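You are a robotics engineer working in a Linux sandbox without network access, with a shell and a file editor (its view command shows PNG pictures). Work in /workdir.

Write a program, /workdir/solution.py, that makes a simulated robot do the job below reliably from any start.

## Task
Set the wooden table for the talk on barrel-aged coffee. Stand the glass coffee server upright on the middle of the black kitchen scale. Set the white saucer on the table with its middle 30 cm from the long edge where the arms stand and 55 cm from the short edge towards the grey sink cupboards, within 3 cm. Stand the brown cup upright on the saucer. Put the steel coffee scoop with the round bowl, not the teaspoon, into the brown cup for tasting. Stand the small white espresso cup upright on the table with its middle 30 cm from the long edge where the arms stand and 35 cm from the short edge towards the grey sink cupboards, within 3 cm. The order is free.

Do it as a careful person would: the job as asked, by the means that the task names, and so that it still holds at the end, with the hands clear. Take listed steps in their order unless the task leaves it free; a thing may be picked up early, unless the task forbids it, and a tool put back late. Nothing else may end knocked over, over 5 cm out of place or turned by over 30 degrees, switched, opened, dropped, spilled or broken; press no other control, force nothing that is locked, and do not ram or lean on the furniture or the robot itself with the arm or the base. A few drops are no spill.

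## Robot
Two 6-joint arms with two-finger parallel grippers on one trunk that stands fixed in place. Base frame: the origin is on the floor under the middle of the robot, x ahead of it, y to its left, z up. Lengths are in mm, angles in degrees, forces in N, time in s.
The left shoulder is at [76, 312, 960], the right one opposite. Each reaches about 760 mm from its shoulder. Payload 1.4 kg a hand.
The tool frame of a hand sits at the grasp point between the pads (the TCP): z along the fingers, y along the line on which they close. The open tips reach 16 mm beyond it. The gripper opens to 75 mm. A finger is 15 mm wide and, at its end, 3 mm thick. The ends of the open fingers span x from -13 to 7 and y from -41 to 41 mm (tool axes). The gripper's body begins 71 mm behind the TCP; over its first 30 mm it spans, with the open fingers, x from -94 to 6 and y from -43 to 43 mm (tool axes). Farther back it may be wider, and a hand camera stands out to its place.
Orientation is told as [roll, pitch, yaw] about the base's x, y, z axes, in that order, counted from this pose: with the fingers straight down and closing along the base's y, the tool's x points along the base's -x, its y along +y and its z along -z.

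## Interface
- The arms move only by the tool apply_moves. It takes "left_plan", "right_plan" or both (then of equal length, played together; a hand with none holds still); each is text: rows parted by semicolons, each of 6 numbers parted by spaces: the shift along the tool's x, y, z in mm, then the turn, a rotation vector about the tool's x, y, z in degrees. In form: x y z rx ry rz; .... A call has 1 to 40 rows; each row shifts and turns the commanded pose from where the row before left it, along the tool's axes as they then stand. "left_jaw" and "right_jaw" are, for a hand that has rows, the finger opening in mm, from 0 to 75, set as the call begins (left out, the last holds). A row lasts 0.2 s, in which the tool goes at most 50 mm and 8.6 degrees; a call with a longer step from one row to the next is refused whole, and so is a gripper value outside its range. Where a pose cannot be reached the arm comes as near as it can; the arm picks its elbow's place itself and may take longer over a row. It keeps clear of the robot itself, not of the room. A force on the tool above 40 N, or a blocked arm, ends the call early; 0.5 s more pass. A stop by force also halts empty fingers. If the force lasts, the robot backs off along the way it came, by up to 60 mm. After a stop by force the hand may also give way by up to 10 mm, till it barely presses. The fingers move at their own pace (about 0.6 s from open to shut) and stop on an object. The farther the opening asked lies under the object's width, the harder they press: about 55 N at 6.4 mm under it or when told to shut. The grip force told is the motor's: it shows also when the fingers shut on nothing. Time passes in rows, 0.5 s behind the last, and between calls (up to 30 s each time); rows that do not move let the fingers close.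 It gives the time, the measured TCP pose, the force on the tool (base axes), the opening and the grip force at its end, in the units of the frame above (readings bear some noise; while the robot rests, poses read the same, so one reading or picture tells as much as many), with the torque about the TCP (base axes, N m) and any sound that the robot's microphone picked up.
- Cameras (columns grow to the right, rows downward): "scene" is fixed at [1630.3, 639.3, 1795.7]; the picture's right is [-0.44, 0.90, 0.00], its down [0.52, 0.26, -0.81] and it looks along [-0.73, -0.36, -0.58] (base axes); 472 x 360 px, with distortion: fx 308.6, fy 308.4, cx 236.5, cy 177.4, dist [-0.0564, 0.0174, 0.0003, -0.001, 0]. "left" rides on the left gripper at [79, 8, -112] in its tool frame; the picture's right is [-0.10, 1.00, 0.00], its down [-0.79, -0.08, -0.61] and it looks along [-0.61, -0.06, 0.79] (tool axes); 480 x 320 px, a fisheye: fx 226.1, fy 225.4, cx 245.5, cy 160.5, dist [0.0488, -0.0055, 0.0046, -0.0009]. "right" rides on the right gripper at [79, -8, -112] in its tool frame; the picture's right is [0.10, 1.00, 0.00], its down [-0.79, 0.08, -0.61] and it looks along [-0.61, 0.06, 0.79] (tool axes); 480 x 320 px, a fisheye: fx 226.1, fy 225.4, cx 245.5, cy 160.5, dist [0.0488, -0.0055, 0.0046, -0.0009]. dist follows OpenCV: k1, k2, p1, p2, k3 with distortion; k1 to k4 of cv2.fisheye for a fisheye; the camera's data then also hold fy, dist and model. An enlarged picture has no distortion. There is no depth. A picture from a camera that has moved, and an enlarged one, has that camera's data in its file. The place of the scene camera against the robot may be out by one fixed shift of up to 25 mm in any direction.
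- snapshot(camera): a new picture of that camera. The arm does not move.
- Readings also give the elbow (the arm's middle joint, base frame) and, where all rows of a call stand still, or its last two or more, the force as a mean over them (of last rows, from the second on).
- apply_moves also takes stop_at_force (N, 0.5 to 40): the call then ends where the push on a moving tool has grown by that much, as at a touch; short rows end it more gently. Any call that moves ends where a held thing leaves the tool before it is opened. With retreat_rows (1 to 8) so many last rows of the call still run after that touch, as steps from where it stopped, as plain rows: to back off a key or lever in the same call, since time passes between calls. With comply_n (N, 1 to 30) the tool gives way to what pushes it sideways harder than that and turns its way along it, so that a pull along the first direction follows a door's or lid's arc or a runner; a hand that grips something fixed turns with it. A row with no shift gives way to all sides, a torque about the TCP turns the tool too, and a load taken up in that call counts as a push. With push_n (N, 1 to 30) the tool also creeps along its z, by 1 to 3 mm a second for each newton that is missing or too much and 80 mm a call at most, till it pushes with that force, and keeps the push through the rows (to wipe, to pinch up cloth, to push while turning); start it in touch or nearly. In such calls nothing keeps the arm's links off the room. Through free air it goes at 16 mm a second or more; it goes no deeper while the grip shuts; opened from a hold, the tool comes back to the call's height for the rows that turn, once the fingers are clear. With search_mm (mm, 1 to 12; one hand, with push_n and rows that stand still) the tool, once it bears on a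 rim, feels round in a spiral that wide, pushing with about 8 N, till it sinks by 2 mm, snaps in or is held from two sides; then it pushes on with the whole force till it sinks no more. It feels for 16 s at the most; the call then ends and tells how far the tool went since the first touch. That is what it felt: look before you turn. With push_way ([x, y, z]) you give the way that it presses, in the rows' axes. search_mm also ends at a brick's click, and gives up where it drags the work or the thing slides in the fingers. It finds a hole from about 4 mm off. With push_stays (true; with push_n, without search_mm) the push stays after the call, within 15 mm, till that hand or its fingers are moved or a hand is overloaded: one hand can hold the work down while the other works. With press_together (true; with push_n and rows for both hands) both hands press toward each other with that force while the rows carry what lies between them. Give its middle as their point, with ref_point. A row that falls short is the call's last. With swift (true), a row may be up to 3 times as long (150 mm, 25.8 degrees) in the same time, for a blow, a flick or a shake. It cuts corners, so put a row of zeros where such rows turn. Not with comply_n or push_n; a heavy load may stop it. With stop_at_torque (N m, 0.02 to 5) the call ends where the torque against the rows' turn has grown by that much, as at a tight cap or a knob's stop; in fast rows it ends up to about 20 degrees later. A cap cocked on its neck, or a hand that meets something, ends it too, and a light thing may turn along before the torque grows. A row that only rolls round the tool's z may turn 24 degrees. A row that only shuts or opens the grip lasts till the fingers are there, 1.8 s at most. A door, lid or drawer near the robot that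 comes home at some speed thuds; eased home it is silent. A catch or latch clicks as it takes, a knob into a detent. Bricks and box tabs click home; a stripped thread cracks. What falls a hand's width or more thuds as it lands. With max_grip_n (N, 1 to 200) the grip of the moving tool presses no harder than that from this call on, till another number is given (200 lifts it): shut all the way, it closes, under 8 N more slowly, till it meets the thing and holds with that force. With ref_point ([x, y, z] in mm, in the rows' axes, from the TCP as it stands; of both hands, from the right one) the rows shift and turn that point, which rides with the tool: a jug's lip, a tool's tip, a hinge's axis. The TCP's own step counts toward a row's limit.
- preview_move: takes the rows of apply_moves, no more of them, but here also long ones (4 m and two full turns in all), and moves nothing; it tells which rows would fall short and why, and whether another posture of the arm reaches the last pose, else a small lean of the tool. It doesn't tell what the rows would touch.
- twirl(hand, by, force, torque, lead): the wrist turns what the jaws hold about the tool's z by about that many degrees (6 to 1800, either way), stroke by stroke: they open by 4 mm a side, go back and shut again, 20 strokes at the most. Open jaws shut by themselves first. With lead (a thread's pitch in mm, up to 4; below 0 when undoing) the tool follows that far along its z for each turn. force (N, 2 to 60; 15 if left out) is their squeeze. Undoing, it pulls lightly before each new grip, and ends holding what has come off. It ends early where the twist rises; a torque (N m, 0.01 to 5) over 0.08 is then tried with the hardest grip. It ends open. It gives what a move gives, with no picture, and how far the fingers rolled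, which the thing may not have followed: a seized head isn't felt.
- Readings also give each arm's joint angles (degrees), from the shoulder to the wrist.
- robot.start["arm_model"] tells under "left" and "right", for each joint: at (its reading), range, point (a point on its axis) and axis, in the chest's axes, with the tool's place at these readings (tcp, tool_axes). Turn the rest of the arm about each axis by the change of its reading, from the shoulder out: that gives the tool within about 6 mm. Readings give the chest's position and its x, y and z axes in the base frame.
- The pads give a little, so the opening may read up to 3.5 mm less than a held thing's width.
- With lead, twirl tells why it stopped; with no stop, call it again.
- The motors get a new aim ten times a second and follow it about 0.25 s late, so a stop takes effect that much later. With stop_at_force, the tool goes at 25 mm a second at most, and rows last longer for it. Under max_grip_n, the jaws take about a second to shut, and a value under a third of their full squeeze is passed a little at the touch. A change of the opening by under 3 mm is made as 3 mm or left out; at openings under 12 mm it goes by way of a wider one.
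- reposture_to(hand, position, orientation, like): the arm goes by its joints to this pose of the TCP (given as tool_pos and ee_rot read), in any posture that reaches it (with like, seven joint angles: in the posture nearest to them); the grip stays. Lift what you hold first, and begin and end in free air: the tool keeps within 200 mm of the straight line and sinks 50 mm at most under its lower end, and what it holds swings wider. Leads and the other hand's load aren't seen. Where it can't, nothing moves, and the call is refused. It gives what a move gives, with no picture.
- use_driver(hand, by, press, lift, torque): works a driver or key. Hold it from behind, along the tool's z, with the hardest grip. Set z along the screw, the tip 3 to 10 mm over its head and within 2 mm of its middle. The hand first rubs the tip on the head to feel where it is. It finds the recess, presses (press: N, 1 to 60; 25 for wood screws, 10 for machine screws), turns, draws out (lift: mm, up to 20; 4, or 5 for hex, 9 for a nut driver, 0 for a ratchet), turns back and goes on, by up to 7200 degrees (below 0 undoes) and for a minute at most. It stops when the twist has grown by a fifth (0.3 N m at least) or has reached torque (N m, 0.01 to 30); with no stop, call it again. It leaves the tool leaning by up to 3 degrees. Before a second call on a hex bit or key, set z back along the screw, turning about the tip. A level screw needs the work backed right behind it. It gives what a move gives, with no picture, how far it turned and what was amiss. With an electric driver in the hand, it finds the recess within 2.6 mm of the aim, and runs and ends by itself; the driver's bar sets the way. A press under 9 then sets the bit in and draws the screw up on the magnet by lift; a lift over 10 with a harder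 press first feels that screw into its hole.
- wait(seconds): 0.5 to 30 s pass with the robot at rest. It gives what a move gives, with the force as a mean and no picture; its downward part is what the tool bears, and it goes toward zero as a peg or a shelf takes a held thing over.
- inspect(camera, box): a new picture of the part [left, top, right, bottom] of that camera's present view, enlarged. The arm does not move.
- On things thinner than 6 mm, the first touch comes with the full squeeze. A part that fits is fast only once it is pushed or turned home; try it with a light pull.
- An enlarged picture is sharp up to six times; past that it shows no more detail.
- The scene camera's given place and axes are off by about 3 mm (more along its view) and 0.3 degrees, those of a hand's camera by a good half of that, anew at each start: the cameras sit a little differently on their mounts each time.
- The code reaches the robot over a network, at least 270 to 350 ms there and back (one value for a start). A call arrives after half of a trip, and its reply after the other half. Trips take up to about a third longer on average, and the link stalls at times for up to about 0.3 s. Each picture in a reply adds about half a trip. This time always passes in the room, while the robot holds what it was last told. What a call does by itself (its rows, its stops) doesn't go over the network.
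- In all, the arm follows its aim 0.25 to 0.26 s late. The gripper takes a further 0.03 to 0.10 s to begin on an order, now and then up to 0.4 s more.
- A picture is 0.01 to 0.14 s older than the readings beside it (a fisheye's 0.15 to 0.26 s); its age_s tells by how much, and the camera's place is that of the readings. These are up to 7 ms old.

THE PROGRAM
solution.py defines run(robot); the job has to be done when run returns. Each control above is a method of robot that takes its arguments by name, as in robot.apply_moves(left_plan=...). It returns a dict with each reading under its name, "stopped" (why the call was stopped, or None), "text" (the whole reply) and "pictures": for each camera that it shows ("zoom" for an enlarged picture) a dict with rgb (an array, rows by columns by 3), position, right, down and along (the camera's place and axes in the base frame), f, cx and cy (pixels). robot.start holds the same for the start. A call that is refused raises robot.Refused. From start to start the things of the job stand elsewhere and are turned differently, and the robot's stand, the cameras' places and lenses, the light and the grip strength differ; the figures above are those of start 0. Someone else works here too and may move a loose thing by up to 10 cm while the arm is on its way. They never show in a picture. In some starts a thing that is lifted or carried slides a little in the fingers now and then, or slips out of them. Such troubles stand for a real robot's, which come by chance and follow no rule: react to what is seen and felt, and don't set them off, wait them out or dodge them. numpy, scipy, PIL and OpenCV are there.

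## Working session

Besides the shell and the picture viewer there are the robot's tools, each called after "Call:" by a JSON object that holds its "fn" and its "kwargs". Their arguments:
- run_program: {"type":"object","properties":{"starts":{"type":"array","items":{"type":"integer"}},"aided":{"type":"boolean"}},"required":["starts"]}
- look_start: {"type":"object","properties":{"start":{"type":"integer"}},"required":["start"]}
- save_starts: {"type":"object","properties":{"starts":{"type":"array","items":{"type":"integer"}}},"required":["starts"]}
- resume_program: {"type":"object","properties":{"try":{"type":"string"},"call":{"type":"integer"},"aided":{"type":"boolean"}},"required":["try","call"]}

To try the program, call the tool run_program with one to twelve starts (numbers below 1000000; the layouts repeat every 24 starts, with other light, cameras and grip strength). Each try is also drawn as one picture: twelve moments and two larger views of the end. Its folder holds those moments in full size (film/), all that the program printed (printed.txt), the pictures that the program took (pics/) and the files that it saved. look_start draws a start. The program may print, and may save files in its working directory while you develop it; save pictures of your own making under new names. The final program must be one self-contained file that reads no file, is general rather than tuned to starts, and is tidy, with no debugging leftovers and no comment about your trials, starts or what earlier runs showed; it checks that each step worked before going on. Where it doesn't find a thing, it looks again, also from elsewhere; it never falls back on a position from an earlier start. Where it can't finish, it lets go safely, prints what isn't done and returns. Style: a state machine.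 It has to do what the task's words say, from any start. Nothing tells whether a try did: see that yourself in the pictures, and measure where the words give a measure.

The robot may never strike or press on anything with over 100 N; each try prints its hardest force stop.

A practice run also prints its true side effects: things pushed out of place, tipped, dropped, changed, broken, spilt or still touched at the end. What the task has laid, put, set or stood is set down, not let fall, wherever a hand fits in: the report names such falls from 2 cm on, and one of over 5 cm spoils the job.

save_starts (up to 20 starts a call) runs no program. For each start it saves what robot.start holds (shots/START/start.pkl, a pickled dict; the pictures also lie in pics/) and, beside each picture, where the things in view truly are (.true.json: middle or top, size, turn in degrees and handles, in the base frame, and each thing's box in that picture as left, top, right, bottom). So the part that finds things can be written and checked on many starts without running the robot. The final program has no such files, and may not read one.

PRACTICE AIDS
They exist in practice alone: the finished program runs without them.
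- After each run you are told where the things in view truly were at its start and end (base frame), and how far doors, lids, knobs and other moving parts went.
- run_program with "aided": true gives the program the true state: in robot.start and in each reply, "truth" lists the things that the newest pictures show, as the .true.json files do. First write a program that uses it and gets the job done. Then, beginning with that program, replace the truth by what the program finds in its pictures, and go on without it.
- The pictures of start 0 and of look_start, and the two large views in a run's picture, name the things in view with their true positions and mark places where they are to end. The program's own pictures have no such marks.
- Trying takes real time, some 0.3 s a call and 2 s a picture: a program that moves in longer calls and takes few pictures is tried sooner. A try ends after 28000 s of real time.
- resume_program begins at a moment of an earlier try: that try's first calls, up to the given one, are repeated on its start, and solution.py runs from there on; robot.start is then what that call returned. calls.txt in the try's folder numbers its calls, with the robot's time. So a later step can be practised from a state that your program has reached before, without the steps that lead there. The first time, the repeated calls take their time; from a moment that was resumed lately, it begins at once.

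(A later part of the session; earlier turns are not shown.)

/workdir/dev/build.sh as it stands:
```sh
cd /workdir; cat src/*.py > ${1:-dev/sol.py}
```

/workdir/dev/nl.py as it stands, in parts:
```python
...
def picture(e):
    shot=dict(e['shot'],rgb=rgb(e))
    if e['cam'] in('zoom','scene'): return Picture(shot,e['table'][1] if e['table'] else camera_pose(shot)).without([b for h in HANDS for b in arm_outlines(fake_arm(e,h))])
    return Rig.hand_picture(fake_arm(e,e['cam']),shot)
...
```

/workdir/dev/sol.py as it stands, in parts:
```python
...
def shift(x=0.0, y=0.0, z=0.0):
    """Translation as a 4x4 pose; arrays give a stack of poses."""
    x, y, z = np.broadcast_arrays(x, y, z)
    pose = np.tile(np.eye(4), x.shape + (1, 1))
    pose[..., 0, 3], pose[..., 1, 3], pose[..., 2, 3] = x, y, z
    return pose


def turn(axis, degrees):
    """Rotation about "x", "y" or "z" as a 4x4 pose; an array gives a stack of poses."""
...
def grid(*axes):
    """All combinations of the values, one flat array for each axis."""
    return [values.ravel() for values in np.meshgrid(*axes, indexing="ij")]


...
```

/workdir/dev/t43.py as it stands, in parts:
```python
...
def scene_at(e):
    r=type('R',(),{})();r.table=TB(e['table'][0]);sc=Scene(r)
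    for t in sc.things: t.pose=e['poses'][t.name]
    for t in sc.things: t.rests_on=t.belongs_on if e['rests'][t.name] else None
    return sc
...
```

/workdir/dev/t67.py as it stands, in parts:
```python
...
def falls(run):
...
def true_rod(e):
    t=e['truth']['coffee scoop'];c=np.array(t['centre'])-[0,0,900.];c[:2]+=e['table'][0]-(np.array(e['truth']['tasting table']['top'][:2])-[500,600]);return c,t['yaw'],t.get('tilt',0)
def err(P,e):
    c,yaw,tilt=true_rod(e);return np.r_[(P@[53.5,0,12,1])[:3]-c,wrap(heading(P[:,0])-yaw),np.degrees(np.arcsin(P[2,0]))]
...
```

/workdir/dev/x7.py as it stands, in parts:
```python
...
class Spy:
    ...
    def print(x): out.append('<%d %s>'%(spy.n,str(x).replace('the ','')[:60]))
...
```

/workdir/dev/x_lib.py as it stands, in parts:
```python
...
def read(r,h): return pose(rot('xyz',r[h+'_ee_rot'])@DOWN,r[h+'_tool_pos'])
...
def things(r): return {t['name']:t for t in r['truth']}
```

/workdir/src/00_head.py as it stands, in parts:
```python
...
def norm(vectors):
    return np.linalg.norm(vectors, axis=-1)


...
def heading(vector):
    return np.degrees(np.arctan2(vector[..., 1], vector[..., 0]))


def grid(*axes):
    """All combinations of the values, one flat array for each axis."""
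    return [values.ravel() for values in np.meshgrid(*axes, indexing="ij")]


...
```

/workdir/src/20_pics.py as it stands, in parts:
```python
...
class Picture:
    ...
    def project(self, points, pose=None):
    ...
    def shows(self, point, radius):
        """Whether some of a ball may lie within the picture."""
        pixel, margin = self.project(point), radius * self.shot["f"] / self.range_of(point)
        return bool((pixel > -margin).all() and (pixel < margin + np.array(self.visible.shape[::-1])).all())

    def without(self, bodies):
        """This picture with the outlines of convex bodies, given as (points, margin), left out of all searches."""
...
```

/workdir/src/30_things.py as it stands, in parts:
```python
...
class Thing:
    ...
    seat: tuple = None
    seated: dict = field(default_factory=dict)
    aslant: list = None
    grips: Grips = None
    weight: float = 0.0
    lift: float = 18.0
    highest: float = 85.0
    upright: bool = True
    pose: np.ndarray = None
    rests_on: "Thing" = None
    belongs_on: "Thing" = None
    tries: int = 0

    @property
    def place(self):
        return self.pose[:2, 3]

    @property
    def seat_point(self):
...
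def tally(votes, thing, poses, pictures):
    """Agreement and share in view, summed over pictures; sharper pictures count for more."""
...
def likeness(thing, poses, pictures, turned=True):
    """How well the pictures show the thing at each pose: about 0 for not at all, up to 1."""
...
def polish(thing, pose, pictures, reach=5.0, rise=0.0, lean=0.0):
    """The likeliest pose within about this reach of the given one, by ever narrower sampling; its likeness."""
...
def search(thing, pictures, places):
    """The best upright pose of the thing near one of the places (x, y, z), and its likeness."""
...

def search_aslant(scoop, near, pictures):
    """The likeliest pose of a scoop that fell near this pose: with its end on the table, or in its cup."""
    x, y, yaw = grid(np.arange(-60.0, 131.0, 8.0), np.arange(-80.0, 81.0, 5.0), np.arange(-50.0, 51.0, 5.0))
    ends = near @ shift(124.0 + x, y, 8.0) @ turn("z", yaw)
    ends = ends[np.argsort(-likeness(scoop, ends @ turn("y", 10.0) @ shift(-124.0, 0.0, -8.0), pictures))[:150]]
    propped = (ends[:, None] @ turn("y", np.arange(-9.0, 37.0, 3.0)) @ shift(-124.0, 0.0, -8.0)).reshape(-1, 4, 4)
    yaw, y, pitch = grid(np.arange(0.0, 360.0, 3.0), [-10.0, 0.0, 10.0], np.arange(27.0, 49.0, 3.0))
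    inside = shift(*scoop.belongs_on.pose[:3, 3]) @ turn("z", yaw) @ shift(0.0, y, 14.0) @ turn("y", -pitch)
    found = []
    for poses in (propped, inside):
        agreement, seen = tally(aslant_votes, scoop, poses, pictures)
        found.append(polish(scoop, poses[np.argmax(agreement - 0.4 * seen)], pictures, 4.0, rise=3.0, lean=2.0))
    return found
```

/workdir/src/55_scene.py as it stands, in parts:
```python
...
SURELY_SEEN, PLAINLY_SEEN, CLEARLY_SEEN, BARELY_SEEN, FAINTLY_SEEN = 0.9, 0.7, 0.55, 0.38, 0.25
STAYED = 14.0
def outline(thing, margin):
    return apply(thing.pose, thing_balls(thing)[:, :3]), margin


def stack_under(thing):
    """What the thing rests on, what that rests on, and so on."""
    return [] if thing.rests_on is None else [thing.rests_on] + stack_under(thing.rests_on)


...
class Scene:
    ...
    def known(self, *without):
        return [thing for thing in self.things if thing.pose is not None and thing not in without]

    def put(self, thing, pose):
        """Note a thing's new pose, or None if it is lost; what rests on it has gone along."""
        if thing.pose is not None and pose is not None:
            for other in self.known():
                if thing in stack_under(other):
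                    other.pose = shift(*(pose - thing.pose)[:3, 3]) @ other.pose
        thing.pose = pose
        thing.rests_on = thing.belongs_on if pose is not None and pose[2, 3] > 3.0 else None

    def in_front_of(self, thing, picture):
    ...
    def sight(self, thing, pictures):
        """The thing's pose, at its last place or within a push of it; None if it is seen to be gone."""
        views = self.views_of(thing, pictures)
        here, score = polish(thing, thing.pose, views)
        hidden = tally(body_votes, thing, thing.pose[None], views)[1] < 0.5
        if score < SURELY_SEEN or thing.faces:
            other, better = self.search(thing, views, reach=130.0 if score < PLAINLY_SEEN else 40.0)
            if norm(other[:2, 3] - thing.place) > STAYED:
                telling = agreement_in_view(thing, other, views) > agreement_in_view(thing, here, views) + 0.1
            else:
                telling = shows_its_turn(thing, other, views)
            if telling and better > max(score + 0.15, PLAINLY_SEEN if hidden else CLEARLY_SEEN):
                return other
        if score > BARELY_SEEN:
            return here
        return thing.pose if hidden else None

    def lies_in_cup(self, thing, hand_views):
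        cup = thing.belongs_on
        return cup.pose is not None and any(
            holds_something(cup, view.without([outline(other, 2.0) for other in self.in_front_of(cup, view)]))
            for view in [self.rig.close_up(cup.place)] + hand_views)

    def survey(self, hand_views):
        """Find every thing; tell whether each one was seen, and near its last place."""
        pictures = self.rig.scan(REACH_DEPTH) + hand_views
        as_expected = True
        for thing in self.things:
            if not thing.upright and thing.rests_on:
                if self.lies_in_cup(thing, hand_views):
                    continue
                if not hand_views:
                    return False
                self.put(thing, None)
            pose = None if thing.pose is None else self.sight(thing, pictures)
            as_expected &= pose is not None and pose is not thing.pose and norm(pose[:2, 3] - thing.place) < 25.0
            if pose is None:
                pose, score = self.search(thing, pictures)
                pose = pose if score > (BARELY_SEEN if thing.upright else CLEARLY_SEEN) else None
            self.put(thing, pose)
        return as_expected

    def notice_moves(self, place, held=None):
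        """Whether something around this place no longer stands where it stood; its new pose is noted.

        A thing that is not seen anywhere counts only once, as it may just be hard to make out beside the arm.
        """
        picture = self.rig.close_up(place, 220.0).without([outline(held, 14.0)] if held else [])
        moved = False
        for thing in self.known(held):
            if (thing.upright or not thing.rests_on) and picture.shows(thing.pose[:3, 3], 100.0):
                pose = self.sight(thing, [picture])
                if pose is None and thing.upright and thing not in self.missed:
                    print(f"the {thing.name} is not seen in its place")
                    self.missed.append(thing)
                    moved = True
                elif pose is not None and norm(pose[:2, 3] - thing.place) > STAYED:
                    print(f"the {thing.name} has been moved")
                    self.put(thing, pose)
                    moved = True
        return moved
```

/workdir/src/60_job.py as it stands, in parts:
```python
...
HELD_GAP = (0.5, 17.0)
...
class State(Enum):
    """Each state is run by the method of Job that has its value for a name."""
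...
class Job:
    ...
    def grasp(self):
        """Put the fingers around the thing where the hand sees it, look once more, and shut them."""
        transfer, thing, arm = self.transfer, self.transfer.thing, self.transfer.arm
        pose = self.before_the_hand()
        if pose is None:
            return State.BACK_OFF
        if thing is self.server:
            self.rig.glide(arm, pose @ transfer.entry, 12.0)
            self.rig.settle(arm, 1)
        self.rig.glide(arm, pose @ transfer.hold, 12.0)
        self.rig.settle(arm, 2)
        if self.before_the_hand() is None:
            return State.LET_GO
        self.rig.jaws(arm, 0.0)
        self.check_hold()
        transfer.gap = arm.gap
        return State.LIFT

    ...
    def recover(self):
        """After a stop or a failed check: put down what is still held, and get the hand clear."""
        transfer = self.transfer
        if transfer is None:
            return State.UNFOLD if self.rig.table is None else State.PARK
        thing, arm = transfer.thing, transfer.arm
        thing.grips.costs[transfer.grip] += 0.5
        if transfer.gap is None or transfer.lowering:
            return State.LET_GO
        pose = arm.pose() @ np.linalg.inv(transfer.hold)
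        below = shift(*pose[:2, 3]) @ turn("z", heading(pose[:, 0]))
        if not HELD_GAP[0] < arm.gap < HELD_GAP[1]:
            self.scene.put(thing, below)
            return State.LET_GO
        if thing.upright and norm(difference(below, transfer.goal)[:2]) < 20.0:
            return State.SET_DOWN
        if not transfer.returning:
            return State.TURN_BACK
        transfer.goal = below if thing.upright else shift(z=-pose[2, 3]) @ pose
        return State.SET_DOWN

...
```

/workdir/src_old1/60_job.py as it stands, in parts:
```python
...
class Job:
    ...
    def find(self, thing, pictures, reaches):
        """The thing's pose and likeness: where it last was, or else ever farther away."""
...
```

```bash
cd /workdir && cat src/40_rig.py; cat dev/t67.py; cat dev/x7.py dev/x11.py
```

```text
# ---------------------------------------------------------------- the robot's controls

HEAVY = 4.0


class Interrupted(Exception):
    """A move was stopped, or a check on the way failed."""


class Rig:
    """Moves the arms and takes pictures whose poses are known in the table frame."""

    def __init__(self, robot):
        self.robot = robot
        self.arms = [Arm(robot, hand) for hand in HANDS]
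        self.overview = None
        self.table = None

    def take_readings(self, reply):
        for arm in self.arms:
            arm.take_readings(reply)

    def move(self, arm, path, step=44.0, jaw=None, bias=None, load=None):
        """Take an arm through a list of joint angles; a new bias or load is blended in on the way."""
        waypoints = np.vstack([arm.aim, path])
        biases = np.linspace(arm.bias, arm.bias if bias is None else bias, len(waypoints))
        loads = np.linspace(arm.load, arm.load if load is None else load, len(waypoints))
        commanded = np.clip(waypoints + biases + arm.sag(waypoints, loads), JOINT_LOW, JOINT_HIGH)
        commanded[0] = solve_joints(arm.side, arm.command)
        rows = pace(arm.side, commanded, step)
        arm.aim, arm.bias, arm.load = waypoints[-1], biases[-1], loads[-1]
        heavy = arm.load[3] > HEAVY
        try:
            stopped = self.step_through(arm, rows[::-2][::-1]) if heavy and arm.sags_far else self.play(arm, rows, jaw)
            if heavy and "blocked" in (stopped or "") and norm((arm.pose() - arm.pose(arm.aim))[:2, 3]) < 35.0:
                print(f"the {arm.hand} arm sags far under its load")
                arm.sags_far = True
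                stopped = self.step_through(arm, np.linspace(arm.joints, rows[-1], 5)[1:])
        except self.robot.Refused as refusal:
            stopped = refusal
        if stopped or abs(arm.joints - arm.aim).max() > 15.0:
            self.halt(arm, stopped or f"the {arm.hand} arm fell short")

    def play(self, arm, rows, jaw):
        """Run through rows of joint angles in one go; tell why that was stopped, if it was."""
        options = {} if jaw is None else {f"{arm.hand}_jaw": float(jaw)}
        for first in range(0, len(rows), 40):
            options[f"{arm.hand}_plan"] = arm.command_rows(rows[first:first + 40])
            reply = self.robot.apply_moves(**options)
            self.take_readings(reply)
            if reply["stopped"] or "out of reach" in reply["text"]:
                return reply["stopped"] or f"the {arm.hand} arm cannot reach its aim"
        return None

    def step_through(self, arm, rows):
        """Like play, but pose by pose: for an arm whose mere sag under a heavy load reads as a block."""
        for pose in link_frames(arm.side, rows)[-1]:
            arm.command = pose
            angles = Rotation.from_matrix((pose @ DOWN)[:3, :3]).as_euler("xyz", degrees=True)
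            reply = self.robot.reposture_to(hand=arm.hand, position=(pose[:3, 3] + [0.0, 0.0, TABLE_HEIGHT]).tolist(),
                                            orientation=angles.tolist(), like=arm.readings)
            self.take_readings(reply)
            if reply["stopped"]:
                return reply["stopped"]
        return None

    def halt(self, arm, reason):
        """Make the pose where a move broke off the commanded one, and report the trouble."""
        arm.start_afresh()
        with contextlib.suppress(self.robot.Refused):
            self.step_through(arm, arm.joints[None])
        raise Interrupted(reason)

    def settle(self, arm, rounds=3):
        """Add to the command until the soft arm stands where it was sent."""
        for _ in range(rounds):
            miss = difference(arm.pose(), arm.pose(arm.aim))
            if norm(miss[:3]) < 1.5 and norm(miss[3:]) < 1.0:
                return
            self.move(arm, [arm.aim], step=15.0, bias=np.clip(arm.bias + 0.8 * (arm.aim - arm.joints), -6.0, 6.0))

    def glide(self, arm, pose, step, most_lean=9.0, **options):
        """Take the tool along a straight line from where it was last sent to this pose."""
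        start = arm.pose(arm.aim)
        line = nudge(start, np.linspace(0.2, 1.0, 5)[:, None] * difference(start, pose))
        self.move(arm, arm.solve_near(line, most_lean), step, **options)

    def jaws(self, arm, opening):
        """Open or shut the fingers and give them time to get there."""
        self.move(arm, [arm.aim], jaw=opening)
        self.move(arm, [arm.aim])

    def find_table(self):
        """Fit the scene camera to the table and map the grain."""
        shot = self.robot.snapshot(camera="scene")["pictures"]["scene"]
        self.overview = Picture(shot, camera_pose(shot))
        self.table = Table(self.overview)
        pictures = self.scan(800.0)
        self.table.fit_edges([self.overview] + pictures)
        self.table.start_map()
        for picture in pictures:
            self.table.add_to_map(picture)

    def enlarge(self, low, high):
        """An enlarged scene picture of the box between two pixels, with the arms left out."""
        height, width = self.overview.visible.shape
        size = np.minimum(np.ceil(high - low), [width, height])
        low = np.clip(np.floor(low), 0, [width, height] - size)
        reply = self.robot.inspect(camera="scene", box=[int(value) for value in (*low, *(low + size))])
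        return Picture(reply["pictures"]["zoom"], self.table.camera).without(
            [body for arm in self.arms for body in arm_outlines(arm)])

    def close_up(self, place, reach=110.0):
        """An enlarged scene picture of what stands around this place."""
        corners = np.stack(grid([-reach, reach], [-reach, reach], [0.0, 130.0]), -1) + [*place, 0.0]
        pixels = self.overview.project(corners, self.table.camera)
        return self.enlarge(pixels.min(0), pixels.max(0))

    def scan(self, depth):
        """Enlarged scene pictures that cover the table up to this far from the arms' edge."""
        x, y = grid(np.arange(-30.0, depth, 30.0), np.arange(-30.0, TABLE_SIZE[1] + 31.0, 30.0))
        pixels = self.overview.project(np.stack([x + self.table.corner[0], y + self.table.corner[1], 0 * x], -1))
        height, width = self.overview.visible.shape
        pixels = pixels[((pixels > 0) & (pixels < [width, height])).all(1)]
        size = np.array([width, height]) * np.clip(self.overview.shot["f"] / 1100.0, 0.2, 0.34)
        pictures = []
        while len(pixels) > 6:
            top = pixels[:, 1].min()
            low = np.array([pixels[pixels[:, 1] < top + size[1] - 12, 0].min(), top]) - 4
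            pictures.append(self.enlarge(low, low + size))
            pixels = pixels[~((pixels > low) & (pixels < low + size - 8)).all(1)]
        return pictures

    def look(self, arm):
        """A picture of the hand camera, with the hand itself left out."""
        return self.hand_picture(arm, self.robot.snapshot(camera=arm.hand)["pictures"][arm.hand])

    @staticmethod
    def hand_picture(arm, shot):
        tool = arm.pose(arm.joints_of(shot))
        return Picture(shot, tool @ arm.mount).without([(apply(tool, part), 0.0) for part in gripper_parts(arm.gap)])

    def calibrate(self, arm, picture):
        """Correct what is known of the arm's true pose by the grain in a picture of its camera."""
        fit = self.table.locate(picture)
        if fit is not None:
            arm.learn(arm.joints_of(picture.shot), *fit)


# all recorded falls -> pictures of the first survey after
from t43 import *
def falls(run):
    L=NL(run);k=0
    while k<len(L):
        e=L[k]
        if e['state']=='let_go' and e['thing']=='scoop' and L[k-1]['state']!='let_go' and L[k-1]['state'] in('watch','carry','recover','lift'):
            near=e['poses']['scoop'];j=k
            while L[j]['state']!='survey':j+=1
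            hands=[x for x in L[k:j] if x['kind']=='pic' and x['state']=='look_around'];m=j
            while L[m]['state']=='survey' and m<len(L)-1:m+=1
            S=L[j];pics=[picture(x) for x in L[j:m] if x['kind']=='pic']
            for x in hands:
                a=fake_arm(x,x['cam']);a.error=S['arms'][x['cam']]['error'];pics.append(Rig.hand_picture(a,dict(x['shot'],rgb=rgb(x))))
            yield S,near,pics,L[m-1];k=m
        k+=1
def true_rod(e):
    t=e['truth']['coffee scoop'];c=np.array(t['centre'])-[0,0,900.];c[:2]+=e['table'][0]-(np.array(e['truth']['tasting table']['top'][:2])-[500,600]);return c,t['yaw'],t.get('tilt',0)
def err(P,e):
    c,yaw,tilt=true_rod(e);return np.r_[(P@[53.5,0,12,1])[:3]-c,wrap(heading(P[:,0])-yaw),np.degrees(np.arcsin(P[2,0]))]
if __name__=='__main__':
  for run in sys.argv[1:]:
    for S,near,pics,E in falls(run):
        sc=scene_at(S);t=sc.things[5];t0=time.process_time()
        P,s=sc.search(t,pics);views=[p.without([outline(o,2.) for o in sc.known(t)]) for p in pics if p.shows(near[:3,3],200.)]
        t1=time.process_time();F=search_aslant(t,near,views)
        c,yaw,tilt=true_rod(E);print(run[-11:],S['n'],'z%.0f t%d'%(c[2],tilt),'| flat %.2f'%s,err(P,E)[:4].round(),*['| %.2f %s'%(s,err(P,E).round()) for P,s in F],'%.0fs'%(time.process_time()-t1),flush=True)


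import pickle, time
LOG=[]
from builtins import print
class Spy:
    def __init__(s,r): s.r=r;s.start=r.start;s.Refused=r.Refused;s.n=0;s.truth={};s.note(r.start);s.state=''
    def note(s,rep):
        for t in rep.get('truth') or []: s.truth[t['name']]=t
    def __getattr__(s,name):
        def call(**k):
            rep=getattr(s.r,name)(**k);s.n+=1;s.note(rep);j=s.job;T=j.transfer
            e=dict(kind='pic' if name in('snapshot','inspect') else 'move',call=name,n=s.n,state=s.state,thing=T and T.thing.name,truth=dict(s.truth),clock=rep.get('clock'),
                arms={a.hand:dict(joints=a.joints,aim=a.aim,bias=a.bias,error=a.error,gap=a.gap,mount=a.mount,tool=a.pose()) for a in j.rig.arms},hand=T and T.arm.hand,holding=T and T.gap is not None,plan=T and dict(hold=T.hold,goal=T.goal,grip=T.grip),
                poses={t.name:t.pose for t in j.scene.things},rests={t.name:t.rests_on and t.rests_on.name for t in j.scene.things},table=j.rig.table and (j.rig.table.corner,j.rig.table.camera),cpu=time.process_time())
            if e['kind']=='pic':
                cam=list(rep['pictures'])[0];e['cam']=cam;e['shot']={k:v for k,v in rep['pictures'][cam].items() if k!='rgb'};e['tag']=s.state+' '+(e['thing'] or '')
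            else: e['text']=rep['text'];e['stopped']=rep['stopped']
            LOG.append(e);return rep
        return call
def run(robot):
    global print
    spy=Spy(robot);job=spy.job=Job(spy);out=[];say=print
    def print(x): out.append('<%d %s>'%(spy.n,str(x).replace('the ','')[:60]))
    def wrapped(name):
        f=getattr(job,name)
        def g():
            spy.state=name;r=f();T=job.transfer
            if name=='choose' and T: out.append('%s%s/%s%d'%(T.thing.name[:3],'' if (T.goal[2,3]>3 if T.thing.belongs_on else norm(T.goal[:3,3]-job.goal_point(T.thing))<1) else '*',T.arm.hand[0],T.grip))
            if name=='look_around': out.append('LOOK%s'%[len(a.sightings) for a in job.rig.arms])
            return r
        return g
    for st in State:
        if st is not State.DONE: setattr(job,st.value,wrapped(st.value))
    t0=time.process_time()
    try: job.run()
    finally:
        LOG.append(dict(LOG[-1],kind='end',state='end',poses={t.name:t.pose for t in job.scene.things}))
        pickle.dump(LOG,open('log.pkl','wb'));say(' '.join(out)[:700],'cpu %.0f'%(time.process_time()-t0));print=say


DROPS=3
_carry=Job.carry
def carry(self):
    T=self.transfer;arm=T.arm
    if T.thing is self.scoop and not T.returning and T.goal[2,3]>3:
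        if not hasattr(self,'rng'):
            self.rng=np.random.default_rng(int(abs(self.rig.overview.pose[0,3])*100)+SEED);self.drops=0;self.plan_for=None
        if self.plan_for is not T:
            self.plan_for=T;self.at=int(self.rng.integers(LOW,HIGH))
        if self.drops<DROPS and T.stretch_end()>=self.at:
            self.drops+=1
            way=T.way[T.passed:self.at+1].copy();way[-1]=nudge(way[-2],self.rng.uniform(.3,1)*difference(way[-2],way[-1]))
            self.rig.move(arm,arm.solve_near(way[1:]@T.hold),step=12.0);T.passed=self.at
            P=arm.pose()@np.linalg.inv(T.hold);b=P@[0,0,12,1]
            print('DROP r%.0f z%.0f p%.0f r%.0f'%(norm(b[:2]-self.cup.place),b[2],np.degrees(np.arcsin(P[2,0])),np.degrees(np.arcsin(P[2,1]))))
            self.rig.move(arm,[arm.aim],jaw=arm.gap+7);self.rig.jaws(arm,0.)
            self.rig.close_up(b[:2],150.)
            return State.WATCH
    return _carry(self)
Job.carry=carry
SEED,LOW,HIGH=0,23,31
```

```bash
cd /workdir && bash dev/build.sh && ls runs | tail -30 && cd dev && cat t43.py && cat mock.py | head -80
```

```text
024_start62
024_start63
024_start64
024_start65
024_start66
024_start67
025_start0
025_start1
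025_start10
025_start13
025_start15
025_start17
025_start19
025_start2
025_start4
025_start5
025_start6
025_start8
026_start0
026_start1
026_start11
026_start12
026_start14
026_start2
026_start20
026_start3
026_start5
026_start6
026_start7
026_start9
from nl import *
np.set_printoptions(precision=1,suppress=True,linewidth=250)
def scene_at(e):
    r=type('R',(),{})();r.table=TB(e['table'][0]);sc=Scene(r)
    for t in sc.things: t.pose=e['poses'][t.name]
    for t in sc.things: t.rests_on=t.belongs_on if e['rests'][t.name] else None
    return sc
if __name__=='__main__':
  ims=[]
  for spec in sys.argv[1:]:
    run,n=spec.split(':');L=NL(run);e=[e for e in L if e['n']==int(n) and e['kind']=='pic'][0]
    sc=scene_at(e);held=[t for t in sc.things if t.name==e['thing'] and e['holding']]
    p=picture(e).without([outline(h,14.) for h in held])
    im=(255*(p.shot['rgb']/255.)**.55).astype(np.uint8);im=(im*(0.6+0.4*p.visible[...,None])).astype(np.uint8)
    for t in sc.known(*held):
        if (t.upright or not t.rests_on) and p.shows(t.pose[:3,3],100.):
            views=sc.views_of(t,[p]);here,score=polish(t,t.pose,views);seen=tally(body_votes,t,t.pose[None],views)[1]
            pose=sc.sight(t,[p]);T=tp(e,t.name)
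            print(spec,t.name,'score %.2f seen %.2f'%(score,seen[0]),None if pose is None else (pose-t.pose)[:3,3],'true',(T-t.pose)[:2,3], '' if pose is None else likeness(t,pose[None],views))
            for P,c in((t.pose,(0,255,0)),(pose,(255,0,0))):
                if P is not None:
                    for u,v in p.project(apply(P,thing_balls(t)[:,:3])): cv2.circle(im,(int(u),int(v)),1,c,-1)
    im=cv2.resize(im,(520,420));cv2.putText(im,spec,(3,14),0,.5,(0,255,0),1);ims.append(im)
  sheet(ims,3)
from t9 import *
import sol
class FR:
    class Refused(Exception):pass
    def __init__(s,st):
        s.start=st;s.rep=dict(st);s.cmd={h:Arm(s,h).read_pose for h in HANDS};s.calls=0;s.low=0
    def apply_moves(s,**k):
        s.calls+=1
        for h,side in zip(HANDS,(1.,-1.)):
            if h+'_plan' in k:
                rows=k[h+'_plan'].split(';');assert len(rows)<=40
                for r in rows:
                    v=np.array(r.split(),float);assert norm(v[:3])<=50 and norm(v[3:])<=8.6,v
                    s.cmd[h]=s.cmd[h]@nudge(np.eye(4),v);q=solve_joints(side,s.cmd[h])
                    assert (q>JOINT_LOW-1.2).all() and (q<JOINT_HIGH+1.2).all(),q
                T=s.cmd[h];s.rep[h+'_tool_pos']=T[:3,3]+[0,0,900];s.rep[h+'_ee_rot']=Rotation.from_matrix((T@DOWN)[:3,:3]).as_euler('xyz',degrees=True)
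                s.rep[h+'_joint angles']=[-side*q[0],q[1],0,q[2]+90,q[3],90+side*q[4],-side*q[5]]
                if h+'_jaw' in k: s.rep[h+'_finger_gap']=max(5.,k[h+'_jaw'])
        return dict(s.rep,stopped=None,text='')
def dry(s,seed=None,mode=''):
    st=pickle.load(open(f'/workdir/shots/{s}/start.pkl','rb'));fr=FR(st);job=Job(fr);rig=job.rig;sc=job.scene;tr,c=truth(s);out=[]
    rng=np.random.default_rng(seed);sol.STIFFNESS=np.full(6,1e6)
    def ft(): rig.table=TB(c)
    rig.find_table=ft;rig.scan=lambda d:[];rig.look=lambda a:type('P',(),dict(shot=0));rig.close_up=lambda *a:None;rig.calibrate=lambda *a:None
    def survey(p):
        for t in sc.things:
            if t.pose is None: sc.put(t,tr[t.name])
        return True
    sc.survey=survey;sc.views_of=lambda *a:[];sol.polish=lambda t,p,*a,**k:(p,1.);job.before_the_hand=lambda:job.transfer.thing.pose
    victim=None if seed is None else sc.things[rng.integers(1,6)] if mode=='pick' else sc.things[rng.integers(0,3)];left=[victim]
    def moves(place,held=None):
        T=job.transfer
        if left[0] and (held is None and T.thing is victim if mode=='pick' else held is not None and held.belongs_on is victim and norm(held.place-victim.place)<rng.uniform(60,300)):
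            t=victim.rests_on or victim if mode!='pick' else victim
            for _ in range(200):
                a=rng.uniform(0,7);P=shift(*rng.uniform(40,100)*np.array([np.cos(a),np.sin(a)]))@t.pose;b=carry_balls(P,thing_balls(t))
                if clearance(b,[o for o in sc.known(t,held) if t not in stack_under(o)])>15 and rig.table.margin(b).min()>10: break
            else: return {}
            left[0]=None;sc.put(t,P);out.append('!'+t.name[:3]);return {t:P}
        return {}
    sc.notice_moves=moves;ch=job.choose;rr=job.turn_back;job.has_slipped=lambda:False
    def choose():
        r=ch();T=job.transfer
        if T: out.append('%s%s/%s%d(%.1f,h%.0f)'%(T.thing.name[:3],'' if (T.goal[2,3]>3 if T.thing.belongs_on else norm(T.goal[:3,3]-job.goal_point(T.thing))<1) else '*',T.arm.hand[0],T.grip,T.cost,T.way[:,2,3].max()))
        return r
    def reroute():
        r=rr();out.append('BACK%d'%len(job.transfer.way));return r
    job.choose=choose;job.turn_back=reroute;t0=time.time();job.run()
    print(s,seed,'OK ' if not job.open_tasks() else 'FAIL',' '.join(out),'%.0fs'%(time.time()-t0),flush=True);return job
if __name__=='__main__':
    mode=sys.argv[1]
    for a in sys.argv[2:]:
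        dry(int(a)%24,None if mode=='none' else int(a),mode)
```

```bash
cd /workdir/dev && (timeout 550 python3 t67.py $(ls -d ../runs/025_* | xargs -n1 basename | head -0) 2>&1 | head -5); ls -d ../runs/02[56]* | head -30; cat tl.py
```

```text
../runs/025_start0
../runs/025_start1
../runs/025_start10
../runs/025_start13
../runs/025_start15
../runs/025_start17
../runs/025_start19
../runs/025_start2
../runs/025_start4
../runs/025_start5
../runs/025_start6
../runs/025_start8
../runs/026_start0
../runs/026_start1
../runs/026_start11
../runs/026_start12
../runs/026_start14
../runs/026_start2
../runs/026_start20
../runs/026_start3
../runs/026_start5
../runs/026_start6
../runs/026_start7
../runs/026_start9
from show import *
KEY={'saucer':('saucer',0,0),'brown cup':('coffee cup',-13,180),'espresso cup':('espresso cup',-10,180),'server':('coffee server',-11.2,180),'scoop':('coffee scoop',-53.5,0),'scale':('kitchen scale pan',-18,90)}
def tp(e,name):
    n,off,dy=KEY[name];t=e['truth'].get(n)
    if t is None or e['table'] is None: return None
    c=t.get('centre',t.get('top'));tc=np.array(e['truth']['tasting table']['top'][:2])-[500,600]
    return shift(*(np.array(c[:2])-tc+e['table'][0]),c[2]-900)@turn('z',t['yaw']+dy)@shift(off)
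if __name__=='__main__':
    L=pickle.load(open(f'/workdir/runs/{sys.argv[1]}/log.pkl','rb'));last=None;prev={}
    for k,e in enumerate(L):
        key=(e['state'],e['thing']);s=''
        for name in KEY:
            T=tp(e,name);P=e['poses'][name]
            if T is None: continue
            d=None if P is None else np.r_[T[:2,3]-P[:2,3],wrap(heading(T[:2,0])-heading(P[:2,0])) if name!='saucer' else 0]
            txt=f"{name[:3]}({T[0,3]:.0f},{T[1,3]:.0f},{T[2,3]:.0f}|{heading(T[:2,0]):.0f})"+('None' if d is None else 'e[%.0f %.0f %.0f z%.0f]'%(*d,P[2,3]))
            sig=np.r_[T[:3,3],(999,999,999) if P is None else P[:3,3]]
            if name not in prev or abs(sig-prev[name]).max()>2.5: s+=' '+txt;prev[name]=sig
        if s or (key!=last and e['state'] in('approach','look_around','recover')) or e.get('stopped'): print(e['n'],'%.0f'%(e['clock'] or 0),*key,e['hand'] or '',s,(e.get('stopped') or '')[:40])
        last=keyxargs: basename: terminated by signal 13
```

```bash
cd /workdir/dev && (OMP_NUM_THREADS=1 timeout 570 python3 t67.py $(ls -d ../runs/025_* | xargs -n1 basename) > t67a.txt 2>&1 & OMP_NUM_THREADS=1 timeout 570 python3 t67.py $(ls -d ../runs/026_* | xargs -n1 basename) > t67b.txt 2>&1; wait); cat t67a.txt t67b.txt
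```

```text
025_start0 306 z12 t1 | flat 0.53 [ 2. -3. -0. -3.] | 0.83 [-1. -4. -2. -1. -0.] | -0.33 [ 197. -280.   52.   80.   45.] 1s
025_start0 365 z12 t1 | flat 0.97 [ 0.  3. -0. -0.] | 1.01 [ 0.  2. -2.  1.  1.] | 0.21 [ 91. -50.  40.  97.  27.] 1s
025_start0 425 z55 t48 | flat 0.31 [ 26. -29. -43. -51.] | 0.47 [ 89. -28. -32.  15.  -9.] | -0.37 [58. 77. -4. 11. 26.] 1s
025_start1 320 z21 t75 | flat 0.31 [ 4.  5. -9. 16.] | 0.98 [ 82.  11.  27.  -0. -34.] | -0.03 [ 105. -285.   42.  -94.   45.] 1s
025_start10 282 z21 t79 | flat 0.43 [ 3. -5. -9. -0.] | 0.60 [ 38.  80. -13. -19.   6.] | 0.00 [ 140. -329.   39.  151.   38.] 1s
025_start13 271 z21 t8 | flat 0.90 [ 1.  1. -9.  4.] | 0.83 [-17.  19.  14.  15. -21.] | 0.00 [  30. -103.   36. -101.   30.] 1s
025_start15 287 z31 t1 | flat 0.14 [ 170. -566.  -19.  -43.] | 0.25 [ 34.  58.  -2. -13. -11.] | 0.31 [  21.    2.   21. -135.   25.] 1s
025_start17 301 z55 t44 | flat 0.33 [ -8. -23. -43. -25.] | 0.38 [-42.   1. -28.  -4.  -8.] | 0.28 [ 30. -12.  -0. 127.  26.] 1s
025_start19 315 z13 t81 | flat 0.54 [-1.  4. -1. -6.] | 0.85 [-2. -3. 10. -1. -9.] | -0.11 [  58. -223.   43. -106.   32.] 1s
025_start19 438 z12 t1 | flat 0.87 [-1.  3.  0. -1.] | 0.95 [-1.  0. -5. -2.  2.] | -0.02 [ 118. -174.   47.  -26.   30.] 1s
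025_start19 533 z61 t69 | flat 0.28 [276. 664. -49. -83.] | 0.00 [ 66.  13. -60. -37.   9.] | 0.65 [-7. -1. -1.  5. 35.] 1s
025_start2 345 z12 t1 | flat 1.03 [-0.  1. -0.  0.] | 1.06 [-0.  2. -2.  1. -0.] | -0.12 [ 145. -218.   44. -105.   27.] 0s
025_start2 403 z7 t166 | flat 0.39 [-104.  -11.    5.  158.] | 0.97 [ 6.  4. -8.  0.  8.] | 0.60 [ 38. -70.  49. 173.  27.] 1s
025_start4 292 z23 t43 | flat 0.19 [ -2. 456. -11. 160.] | 0.96 [  7. -43.  22. -42. -18.] | 0.69 [ 16. -86.  41.  11.  45.] 1s
025_start6 372 z13 t81 | flat 0.56 [-3.  4. -1. -4.] | 0.96 [-6.  8. -9. -7.  6.] | -0.04 [ 123. -275.   48.   24.   36.] 1s
025_start6 435 z20 t7 | flat 0.96 [ 0. -0. -8. -4.] | 0.78 [-28.  -6.  15. -16. -21.] | 0.04 [ 109. -121.   35.   77.   27.] 1s
025_start8 293 z63 t43 | flat 0.32 [-161. -570.  -51.  136.] | 0.11 [ 54. -23. -41.  80. -10.] | 0.87 [ -5.   4.  -1. -11.  36.] 1s
026_start0 375 z22 t9 | flat 0.45 [-21.   3. -10.  -7.] | 0.93 [-2.  3. -1.  1. -9.] | 0.62 [114.  -4.  42. -39.  40.] 1s
026_start1 330 z13 t81 | flat 0.64 [  5.  -1.  -1. -12.] | 0.33 [20. 11. -2. -8. -0.] | 0.04 [ 171.  161.   45. -154.   31.] 1s
026_start1 401 z12 t1 | flat 0.94 [ 0.  1. -0.  1.] | 0.96 [-4.  1.  3. -3. -3.] | 0.28 [  69. -155.   52.  121.   51.] 1s
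026_start1 474 z14 t39 | flat 0.77 [-1. -1. -2. -3.] | 0.99 [-4. -1.  2. -5. -3.] | 0.42 [118.  -5.  41.  90.  27.] 1s
026_start11 380 z65 t42 | flat 0.38 [ 16. 513. -53. 166.] | 0.56 [-84.  79. -58.  -5.   3.] | 0.90 [ 4. -0. -0.  6. 41.] 1s
026_start12 435 z13 t81 | flat 0.66 [-0. -2. -1. -7.] | 0.99 [-1. -3. -5. -8.  3.] | -0.10 [125.  78.  43.  14.  31.] 1s
026_start12 492 z12 t1 | flat 1.06 [-2. -0. -0. -1.] | 1.09 [-2.  0. -2. -0.  0.] | -0.11 [171.  28.  49.   2.  44.] 1s
026_start12 548 z12 t1 | flat 1.04 [-2.  1.  0. -1.] | 0.98 [-3. -2. -4. -2.  3.] | -0.11 [105. 114.  45. -23.  31.] 1s
026_start14 388 z46 t33 | flat 0.34 [ -32. -489.  -34.  -41.] | 0.83 [ 43.  -7. -32. -31.  -4.] | 0.02 [  39.   78.   22. -127.   49.] 1s
026_start2 393 z12 t1 | flat 0.93 [-1.  1.  0.  0.] | 0.98 [-0.  2. -1.  1.  0.] | 0.32 [  75. -126.   44.   20.   29.] 1s
026_start2 462 z59 t32 | flat 0.33 [-246.  654.  -47.  -50.] | -0.19 [  42. -142.  -31.  -61.  -17.] | 0.85 [ 1. -5. -1. -8. 35.] 1s
026_start20 312 z61 t78 | flat 0.22 [ 419. -203.  -49.  144.] | 0.46 [-80. -55. -18.  -9. -27.] | 0.91 [-3. -0.  2. -3. 37.] 1s
026_start3 326 z12 t1 | flat 0.97 [-0.  1.  0. -2.] | 0.97 [-4.  2. -4.  1.  2.] | -0.19 [134.  84.  56.  60.  49.] 1s
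026_start3 388 z12 t1 | flat 0.99 [-2.  2. -0. -1.] | 0.97 [-1. -1.  4. -3. -3.] | 0.24 [143. -75.  47.  26.  32.] 0s
026_start3 451 z13 t81 | flat 0.68 [ 3. -2. -1. -9.] | 0.98 [ -2.  -4.  -4. -10.   3.] | -0.30 [146.  83.  47.  60.  35.] 1s
026_start5 269 z12 t1 | flat 0.87 [ 0.  3. -0. -1.] | 0.94 [-1.  3. -5. -0.  2.] | -0.44 [175. 121.  50. 137.  38.] 0s
026_start5 359 z12 t1 | flat 0.85 [-0.  3.  0.  0.] | 0.89 [-0.  2. -0. -1. -0.] | 0.14 [116. -62.  43. -26.  33.] 1s
026_start5 406 z12 t1 | flat 0.86 [ 0.  1. -0.  0.] | 0.83 [ -8.  11.  34.   5. -35.] | 0.13 [117. -66.  41. -27.  27.] 0s
026_start5 468 z63 t38 | flat 0.22 [-301.  635.  -51.  -32.] | 0.00 [ 29.   1. -48.   4.   1.] | 0.98 [ 5.  4.  1.  5. 39.] 1s
026_start6 381 z12 t1 | flat 1.05 [-2.  3.  0.  0.] | 1.06 [-2.  2. -0.  0.  1.] | -0.10 [148.  70.  51. -82.  39.] 1s
026_start6 449 z12 t1 | flat 1.02 [-3.  4.  0.  2.] | 1.05 [-4.  2. -5.  0.  2.] | 0.03 [133. -76.  47. -26.  33.] 1s
026_start6 520 z13 t81 | flat 0.75 [-2. -0. -1. -7.] | 0.78 [-1. -0. -1. -6.  0.] | 0.50 [100.  94.  44.   2.  28.] 1s
026_start9 386 z63 t37 | flat 0.33 [-137.  674.  -51.   84.] | 0.00 [-15.  11. -29. -96. -18.] | 0.89 [ 3.  2. -1. -1. 36.] 1s
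```

```bash
cd /workdir && python3 - <<'E'
import re
p='src/30_things.py';s=open(p).read()
a=s.index('def search_aslant')
s=s[:a]+'''def search_aslant(scoop, near, pictures):
    """Likeliest poses and likenesses of a scoop that fell near this pose: with its end on the table, and in its cup."""
    x, y, yaw = grid(np.arange(-60.0, 131.0, 8.0), np.arange(-80.0, 81.0, 5.0), np.arange(-50.0, 51.0, 5.0))
    ends = near @ shift(124.0 + x, y, 8.0) @ turn("z", yaw)
    ends = ends[np.argsort(-likeness(scoop, ends @ turn("y", 4.0) @ shift(-124.0, 0.0, -8.0), pictures))[:150]]
    propped = (ends[:, None] @ turn("y", np.arange(-9.0, 13.0, 3.0)) @ shift(-124.0, 0.0, -8.0)).reshape(-1, 4, 4)
    yaw, y, pitch = grid(np.arange(0.0, 360.0, 3.0), [-10.0, 0.0, 10.0], np.arange(27.0, 49.0, 3.0))
    inside = shift(*scoop.belongs_on.pose[:3, 3]) @ turn("z", yaw) @ shift(0.0, y, 14.0) @ turn("y", -pitch)
    found = []
    for poses in (propped, inside):
        agreement, seen = tally(aslant_votes, scoop, poses, pictures)
        pose, score = polish(scoop, poses[np.argmax(agreement - 0.4 * seen)], pictures, 4.0, rise=1.5, lean=1.5)
        found.append((shift(z=max(0.0, 12.0 - (pose @ [100.0, 0.0, 12.0, 1.0])[2])) @ pose, score))
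    return found


'''
open(p,'w').write(s)
E
bash dev/build.sh; cd dev;  (OMP_NUM_THREADS=1 timeout 570 python3 t67.py $(ls -d ../runs/025_* | xargs -n1 basename) > t67a.txt 2>&1 & OMP_NUM_THREADS=1 timeout 570 python3 t67.py $(ls -d ../runs/026_* | xargs -n1 basename) > t67b.txt 2>&1; wait); cat t67a.txt t67b.txt | awk '$7<0.7'
```

```text
025_start0 306 z12 t1 | flat 0.53 [ 2. -3. -0. -3.] | 0.82 [-1. -4.  0. -1. -0.] | -0.34 [ 195. -280.   53.   80.   44.] 1s
025_start0 425 z55 t48 | flat 0.31 [ 26. -29. -43. -51.] | 0.49 [ 83. -26. -36.  10.  -6.] | -0.39 [58. 77. -1. 12. 26.] 1s
025_start1 320 z21 t75 | flat 0.31 [ 4.  5. -9. 16.] | 0.98 [ 24.  -2. -12.   3.   4.] | -0.03 [ 105. -284.   43.  -93.   44.] 1s
025_start10 282 z21 t79 | flat 0.43 [ 3. -5. -9. -0.] | 0.52 [ 33.  80. -14. -19.   6.] | -0.05 [ 137. -327.   41.  151.   38.] 1s
025_start15 287 z31 t1 | flat 0.14 [ 170. -566.  -19.  -43.] | 0.23 [ 32.  57.  -5. -10.  -8.] | 0.28 [  17.    5.   23. -134.   26.] 1s
025_start17 301 z55 t44 | flat 0.33 [ -8. -23. -43. -25.] | 0.16 [115. -23. -40. -67.  -4.] | 0.28 [ 30. -12.  -0. 127.  27.] 1s
025_start19 315 z13 t81 | flat 0.54 [-1.  4. -1. -6.] | 0.85 [-2. -3. 10. -1. -9.] | -0.12 [  57. -222.   45. -107.   32.] 0s
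025_start19 533 z61 t69 | flat 0.28 [276. 664. -49. -83.] | 0.02 [-52.  93. -42.   4.  -6.] | 0.65 [-7. -1. -0.  5. 35.] 1s
025_start2 403 z7 t166 | flat 0.39 [-104.  -11.    5.  158.] | 0.96 [ 6.  4. -1.  0.  8.] | 0.60 [ 38. -69.  49. 173.  27.] 1s
025_start4 292 z23 t43 | flat 0.19 [ -2. 456. -11. 160.] | 0.29 [ -2. -39.   6. -45. -11.] | 0.68 [ 16. -87.  42.  12.  45.] 1s
025_start6 372 z13 t81 | flat 0.56 [-3.  4. -1. -4.] | 0.96 [-6.  8. -6. -7.  6.] | -0.04 [ 123. -275.   48.   24.   36.] 1s
025_start8 293 z63 t43 | flat 0.32 [-161. -570.  -51.  136.] | 0.00 [-33. -19. -58.  74.   9.] | 0.86 [ -4.   4.  -1. -11.  36.] 1s
026_start0 375 z22 t9 | flat 0.45 [-21.   3. -10.  -7.] | 0.93 [ -2.   3.  -0.   1. -10.] | 0.62 [114.  -4.  42. -39.  40.] 1s
026_start1 330 z13 t81 | flat 0.64 [  5.  -1.  -1. -12.] | 0.98 [ 2. -0. -3. -8.  3.] | 0.03 [ 170.  161.   44. -154.   30.] 1s
026_start11 380 z65 t42 | flat 0.38 [ 16. 513. -53. 166.] | 0.56 [-84.  79. -55.  -5.   3.] | 0.90 [ 4. -0. -1.  6. 41.] 1s
026_start12 435 z13 t81 | flat 0.66 [-0. -2. -1. -7.] | 0.99 [-1. -3. -3. -8.  3.] | -0.11 [125.  78.  44.  14.  30.] 0s
026_start14 388 z46 t33 | flat 0.34 [ -32. -489.  -34.  -41.] | 0.83 [ 43.  -7. -31. -31.  -4.] | 0.00 [  40.   80.   22. -125.   49.] 1s
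026_start2 462 z59 t32 | flat 0.33 [-246.  654.  -47.  -50.] | -0.23 [  45. -140.  -43.  -61.   -5.] | 0.85 [ 1. -5. -0. -8. 34.] 1s
026_start20 312 z61 t78 | flat 0.22 [ 419. -203.  -49.  144.] | 0.46 [-78. -53. -41.  -8.  -5.] | 0.90 [-3. -0.  1. -3. 37.] 1s
026_start3 451 z13 t81 | flat 0.68 [ 3. -2. -1. -9.] | 0.98 [ -2.  -4.  -4. -10.   3.] | -0.30 [146.  83.  47.  60.  35.] 1s
026_start5 468 z63 t38 | flat 0.22 [-301.  635.  -51.  -32.] | 0.00 [ 22.  20. -44.  18.  -6.] | 0.98 [ 5.  4.  0.  5. 39.] 0s
026_start9 386 z63 t37 | flat 0.33 [-137.  674.  -51.   84.] | 0.00 [-13.  11. -36. -96. -12.] | 0.89 [ 3.  2. -1. -1. 36.] 1s
```

```bash
cd /workdir && python3 - <<'E'
def sub(p,a,b):
    s=open(p).read();assert s.count(a)==1,(p,a,s.count(a));open(p,'w').write(s.replace(a,b))
sub('src/00_head.py','''def grid(*axes):''','''def level_under(pose):
    """The pose on the table top that lies under this one and heads the same way."""
    return shift(*pose[:2, 3]) @ turn("z", heading(pose[:, 0]))


def grid(*axes):''')
sub('src/30_things.py','''    pose: np.ndarray = None
''','''    pose: np.ndarray = None
    lost_at: np.ndarray = None
''')
sub('src/30_things.py','''def search_aslant(scoop, near, pictures):
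    """Likeliest poses and likenesses of a scoop that fell near this pose: with its end on the table, and in its cup."""
''','''def search_aslant(scoop, pictures):
    """Best pose and likeness of a fallen scoop with its end on the table, and those with its bowl in the cup."""
''')
sub('src/30_things.py','ends = near @ shift(124.0 + x','ends = level_under(scoop.lost_at) @ shift(124.0 + x')
sub('src/55_scene.py','''        if thing.pose is not None and pose is not None:
            for other in self.known():
                if thing in stack_under(other):
                    other.pose = shift(*(pose - thing.pose)[:3, 3]) @ other.pose
        thing.pose = pose
        thing.rests_on = thing.belongs_on if pose is not None and pose[2, 3] > 3.0 else None
''','''        if thing.pose is not None and pose is None:
            thing.lost_at = thing.pose
        elif thing.pose is not None:
            for other in self.known():
                if thing in stack_under(other):
                    other.pose = shift(*(pose - thing.pose)[:3, 3]) @ other.pose
        seated = pose is not None and pose[2, 3] > 3.0 and (thing.upright or pose[2, 0] > 0.25)
        thing.pose, thing.rests_on = pose, thing.belongs_on if seated else None
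''')
sub('src/55_scene.py','''        if score > BARELY_SEEN:
            return here
''','''        if score > BARELY_SEEN and not (hidden and norm(here[:2, 3] - thing.place) > STAYED):
            return here
''')
sub('src/55_scene.py','''    def survey(self, hand_views):''','''    def find(self, thing, pictures, hand_views):
        """The pose of a thing that is not at its last place, or None; a fallen scoop may lie aslant."""
        pose, score = self.search(thing, pictures)
        if score > (BARELY_SEEN if thing.upright else CLEARLY_SEEN):
            return pose
        if thing.upright or thing.lost_at is None or thing.belongs_on.pose is None:
            return None
        others = [outline(other, 2.0) for other in self.known(thing)]
        views = [picture.without(others) for picture in pictures if picture.shows(thing.lost_at[:3, 3], 200.0)]
        (propped, propped_score), (inside, inside_score) = search_aslant(thing, views or pictures[:1])
        if inside_score > max(propped_score, CLEARLY_SEEN) and self.lies_in_cup(thing, hand_views):
            return inside
        return propped if propped_score > PLAINLY_SEEN else None

    def survey(self, hand_views):''')
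sub('src/55_scene.py','''            if pose is None:
                pose, score = self.search(thing, pictures)
                pose = pose if score > (BARELY_SEEN if thing.upright else CLEARLY_SEEN) else None
            self.put(thing, pose)
''','''            if pose is None:
                self.put(thing, None) if not thing.upright else None
                pose = self.find(thing, pictures, hand_views)
            self.put(thing, pose)
''')
sub('src/55_scene.py','''            if pose is None:
                self.put(thing, None) if not thing.upright else None
                pose = self.find(thing, pictures, hand_views)
            self.put(thing, pose)
''','''            self.put(thing, self.find(thing, pictures, hand_views) if pose is None else pose)
''')
sub('src/55_scene.py','''if (thing.upright or not thing.rests_on) and picture''','''if (thing.upright or not (held or thing.rests_on)) and picture''')
sub('src/60_job.py','''        below = shift(*pose[:2, 3]) @ turn("z", heading(pose[:, 0]))
        if not HELD_GAP[0] < arm.gap < HELD_GAP[1]:
            self.scene.put(thing, below)
            return State.LET_GO
''','''        below = level_under(pose)
        if not HELD_GAP[0] < arm.gap < HELD_GAP[1]:
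            self.scene.put(thing, below)
            if not thing.upright:
                self.scene.put(thing, None)
            return State.LET_GO
''')
E
grep -n "def shows" -A8 src/20_pics.py; bash dev/build.sh; cd dev; cat > t68.py <<'E'
from t67 import *
for run in sys.argv[1:]:
    for S,near,pics,E in falls(run):
        sc=scene_at(S);t=sc.things[5];sc.put(t,near);sc.put(t,None)
        hands=pics[-8:];scene=[p for p in pics[:-8]]
        def cu(place,reach=110.):
            c=np.r_[place,60.];return min(scene,key=lambda p:norm(p.project(c[None])[0]/np.array(p.visible.shape[::-1])-.5))
        sc.rig.close_up=cu
        P=sc.find(t,pics,hands);sc.put(t,P)
        c,yaw,tilt=true_rod(E);print(run[-11:],S['n'],'z%.0f t%d'%(c[2],tilt),None if P is None else err(P,E).round(),t.rests_on and t.rests_on.name,flush=True)
E
(OMP_NUM_THREADS=1 timeout 570 python3 t68.py $(ls -d ../runs/025_* | xargs -n1 basename) > t67a.txt 2>&1 & OMP_NUM_THREADS=1 timeout 570 python3 t68.py $(ls -d ../runs/026_* | xargs -n1 basename) > t67b.txt 2>&1; wait); cat t67a.txt t67b.txt | grep -v "z12 t1"
```

```text
66:    def shows(self, point, radius):
67-        """Whether some of a ball may lie within the picture."""
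68-        pixel, margin = self.project(point), radius * self.shot["f"] / self.range_of(point)
69-        return bool((pixel > -margin).all() and (pixel < margin + np.array(self.visible.shape[::-1])).all())
70-
71-    def without(self, bodies):
72-        """This picture with the outlines of convex bodies, given as (points, margin), left out of all searches."""
73-        picture = copy.copy(self)
74-        picture.visible = self.visible.copy()
025_start0 425 z55 t48 None None
025_start1 320 z21 t75 [ 24.  -2. -12.   3.   4.] None
025_start10 282 z21 t79 None None
025_start13 271 z21 t8 [ 1.  1. -9.  4. -0.] None
025_start15 287 z31 t1 None None
025_start17 301 z55 t44 None None
025_start19 315 z13 t81 [-2. -3. 10. -1. -9.] None
025_start19 533 z61 t69 [-7. -1. -0.  5. 35.] brown cup
025_start2 403 z7 t166 [ 6.  4. -1.  0.  8.] None
025_start4 292 z23 t43 None None
025_start6 372 z13 t81 [-3.  4. -1. -4. -0.] None
025_start6 435 z20 t7 [ 0. -0. -8. -4.  0.] None
025_start8 293 z63 t43 [ -4.   4.  -1. -11.  36.] brown cup
026_start0 375 z22 t9 [ -2.   3.  -0.   1. -10.] None
026_start1 330 z13 t81 [  5.  -1.  -1. -12.  -0.] None
026_start1 474 z14 t39 [-1. -1. -2. -3.  0.] None
026_start11 380 z65 t42 [ 4. -0. -1.  6. 41.] brown cup
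026_start12 435 z13 t81 [-0. -2. -1. -7.  0.] None
026_start14 388 z46 t33 [ 43.  -7. -31. -31.  -4.] None
026_start2 462 z59 t32 [ 1. -5. -0. -8. 34.] brown cup
026_start20 312 z61 t78 [-3. -0.  1. -3. 37.] brown cup
026_start3 451 z13 t81 [ 3. -2. -1. -9.  0.] None
026_start5 468 z63 t38 [ 5.  4.  0.  5. 39.] brown cup
026_start6 520 z13 t81 [-2. -0. -1. -7. -0.] None
026_start9 386 z63 t37 [ 3.  2. -1. -1. 36.] brown cup
```

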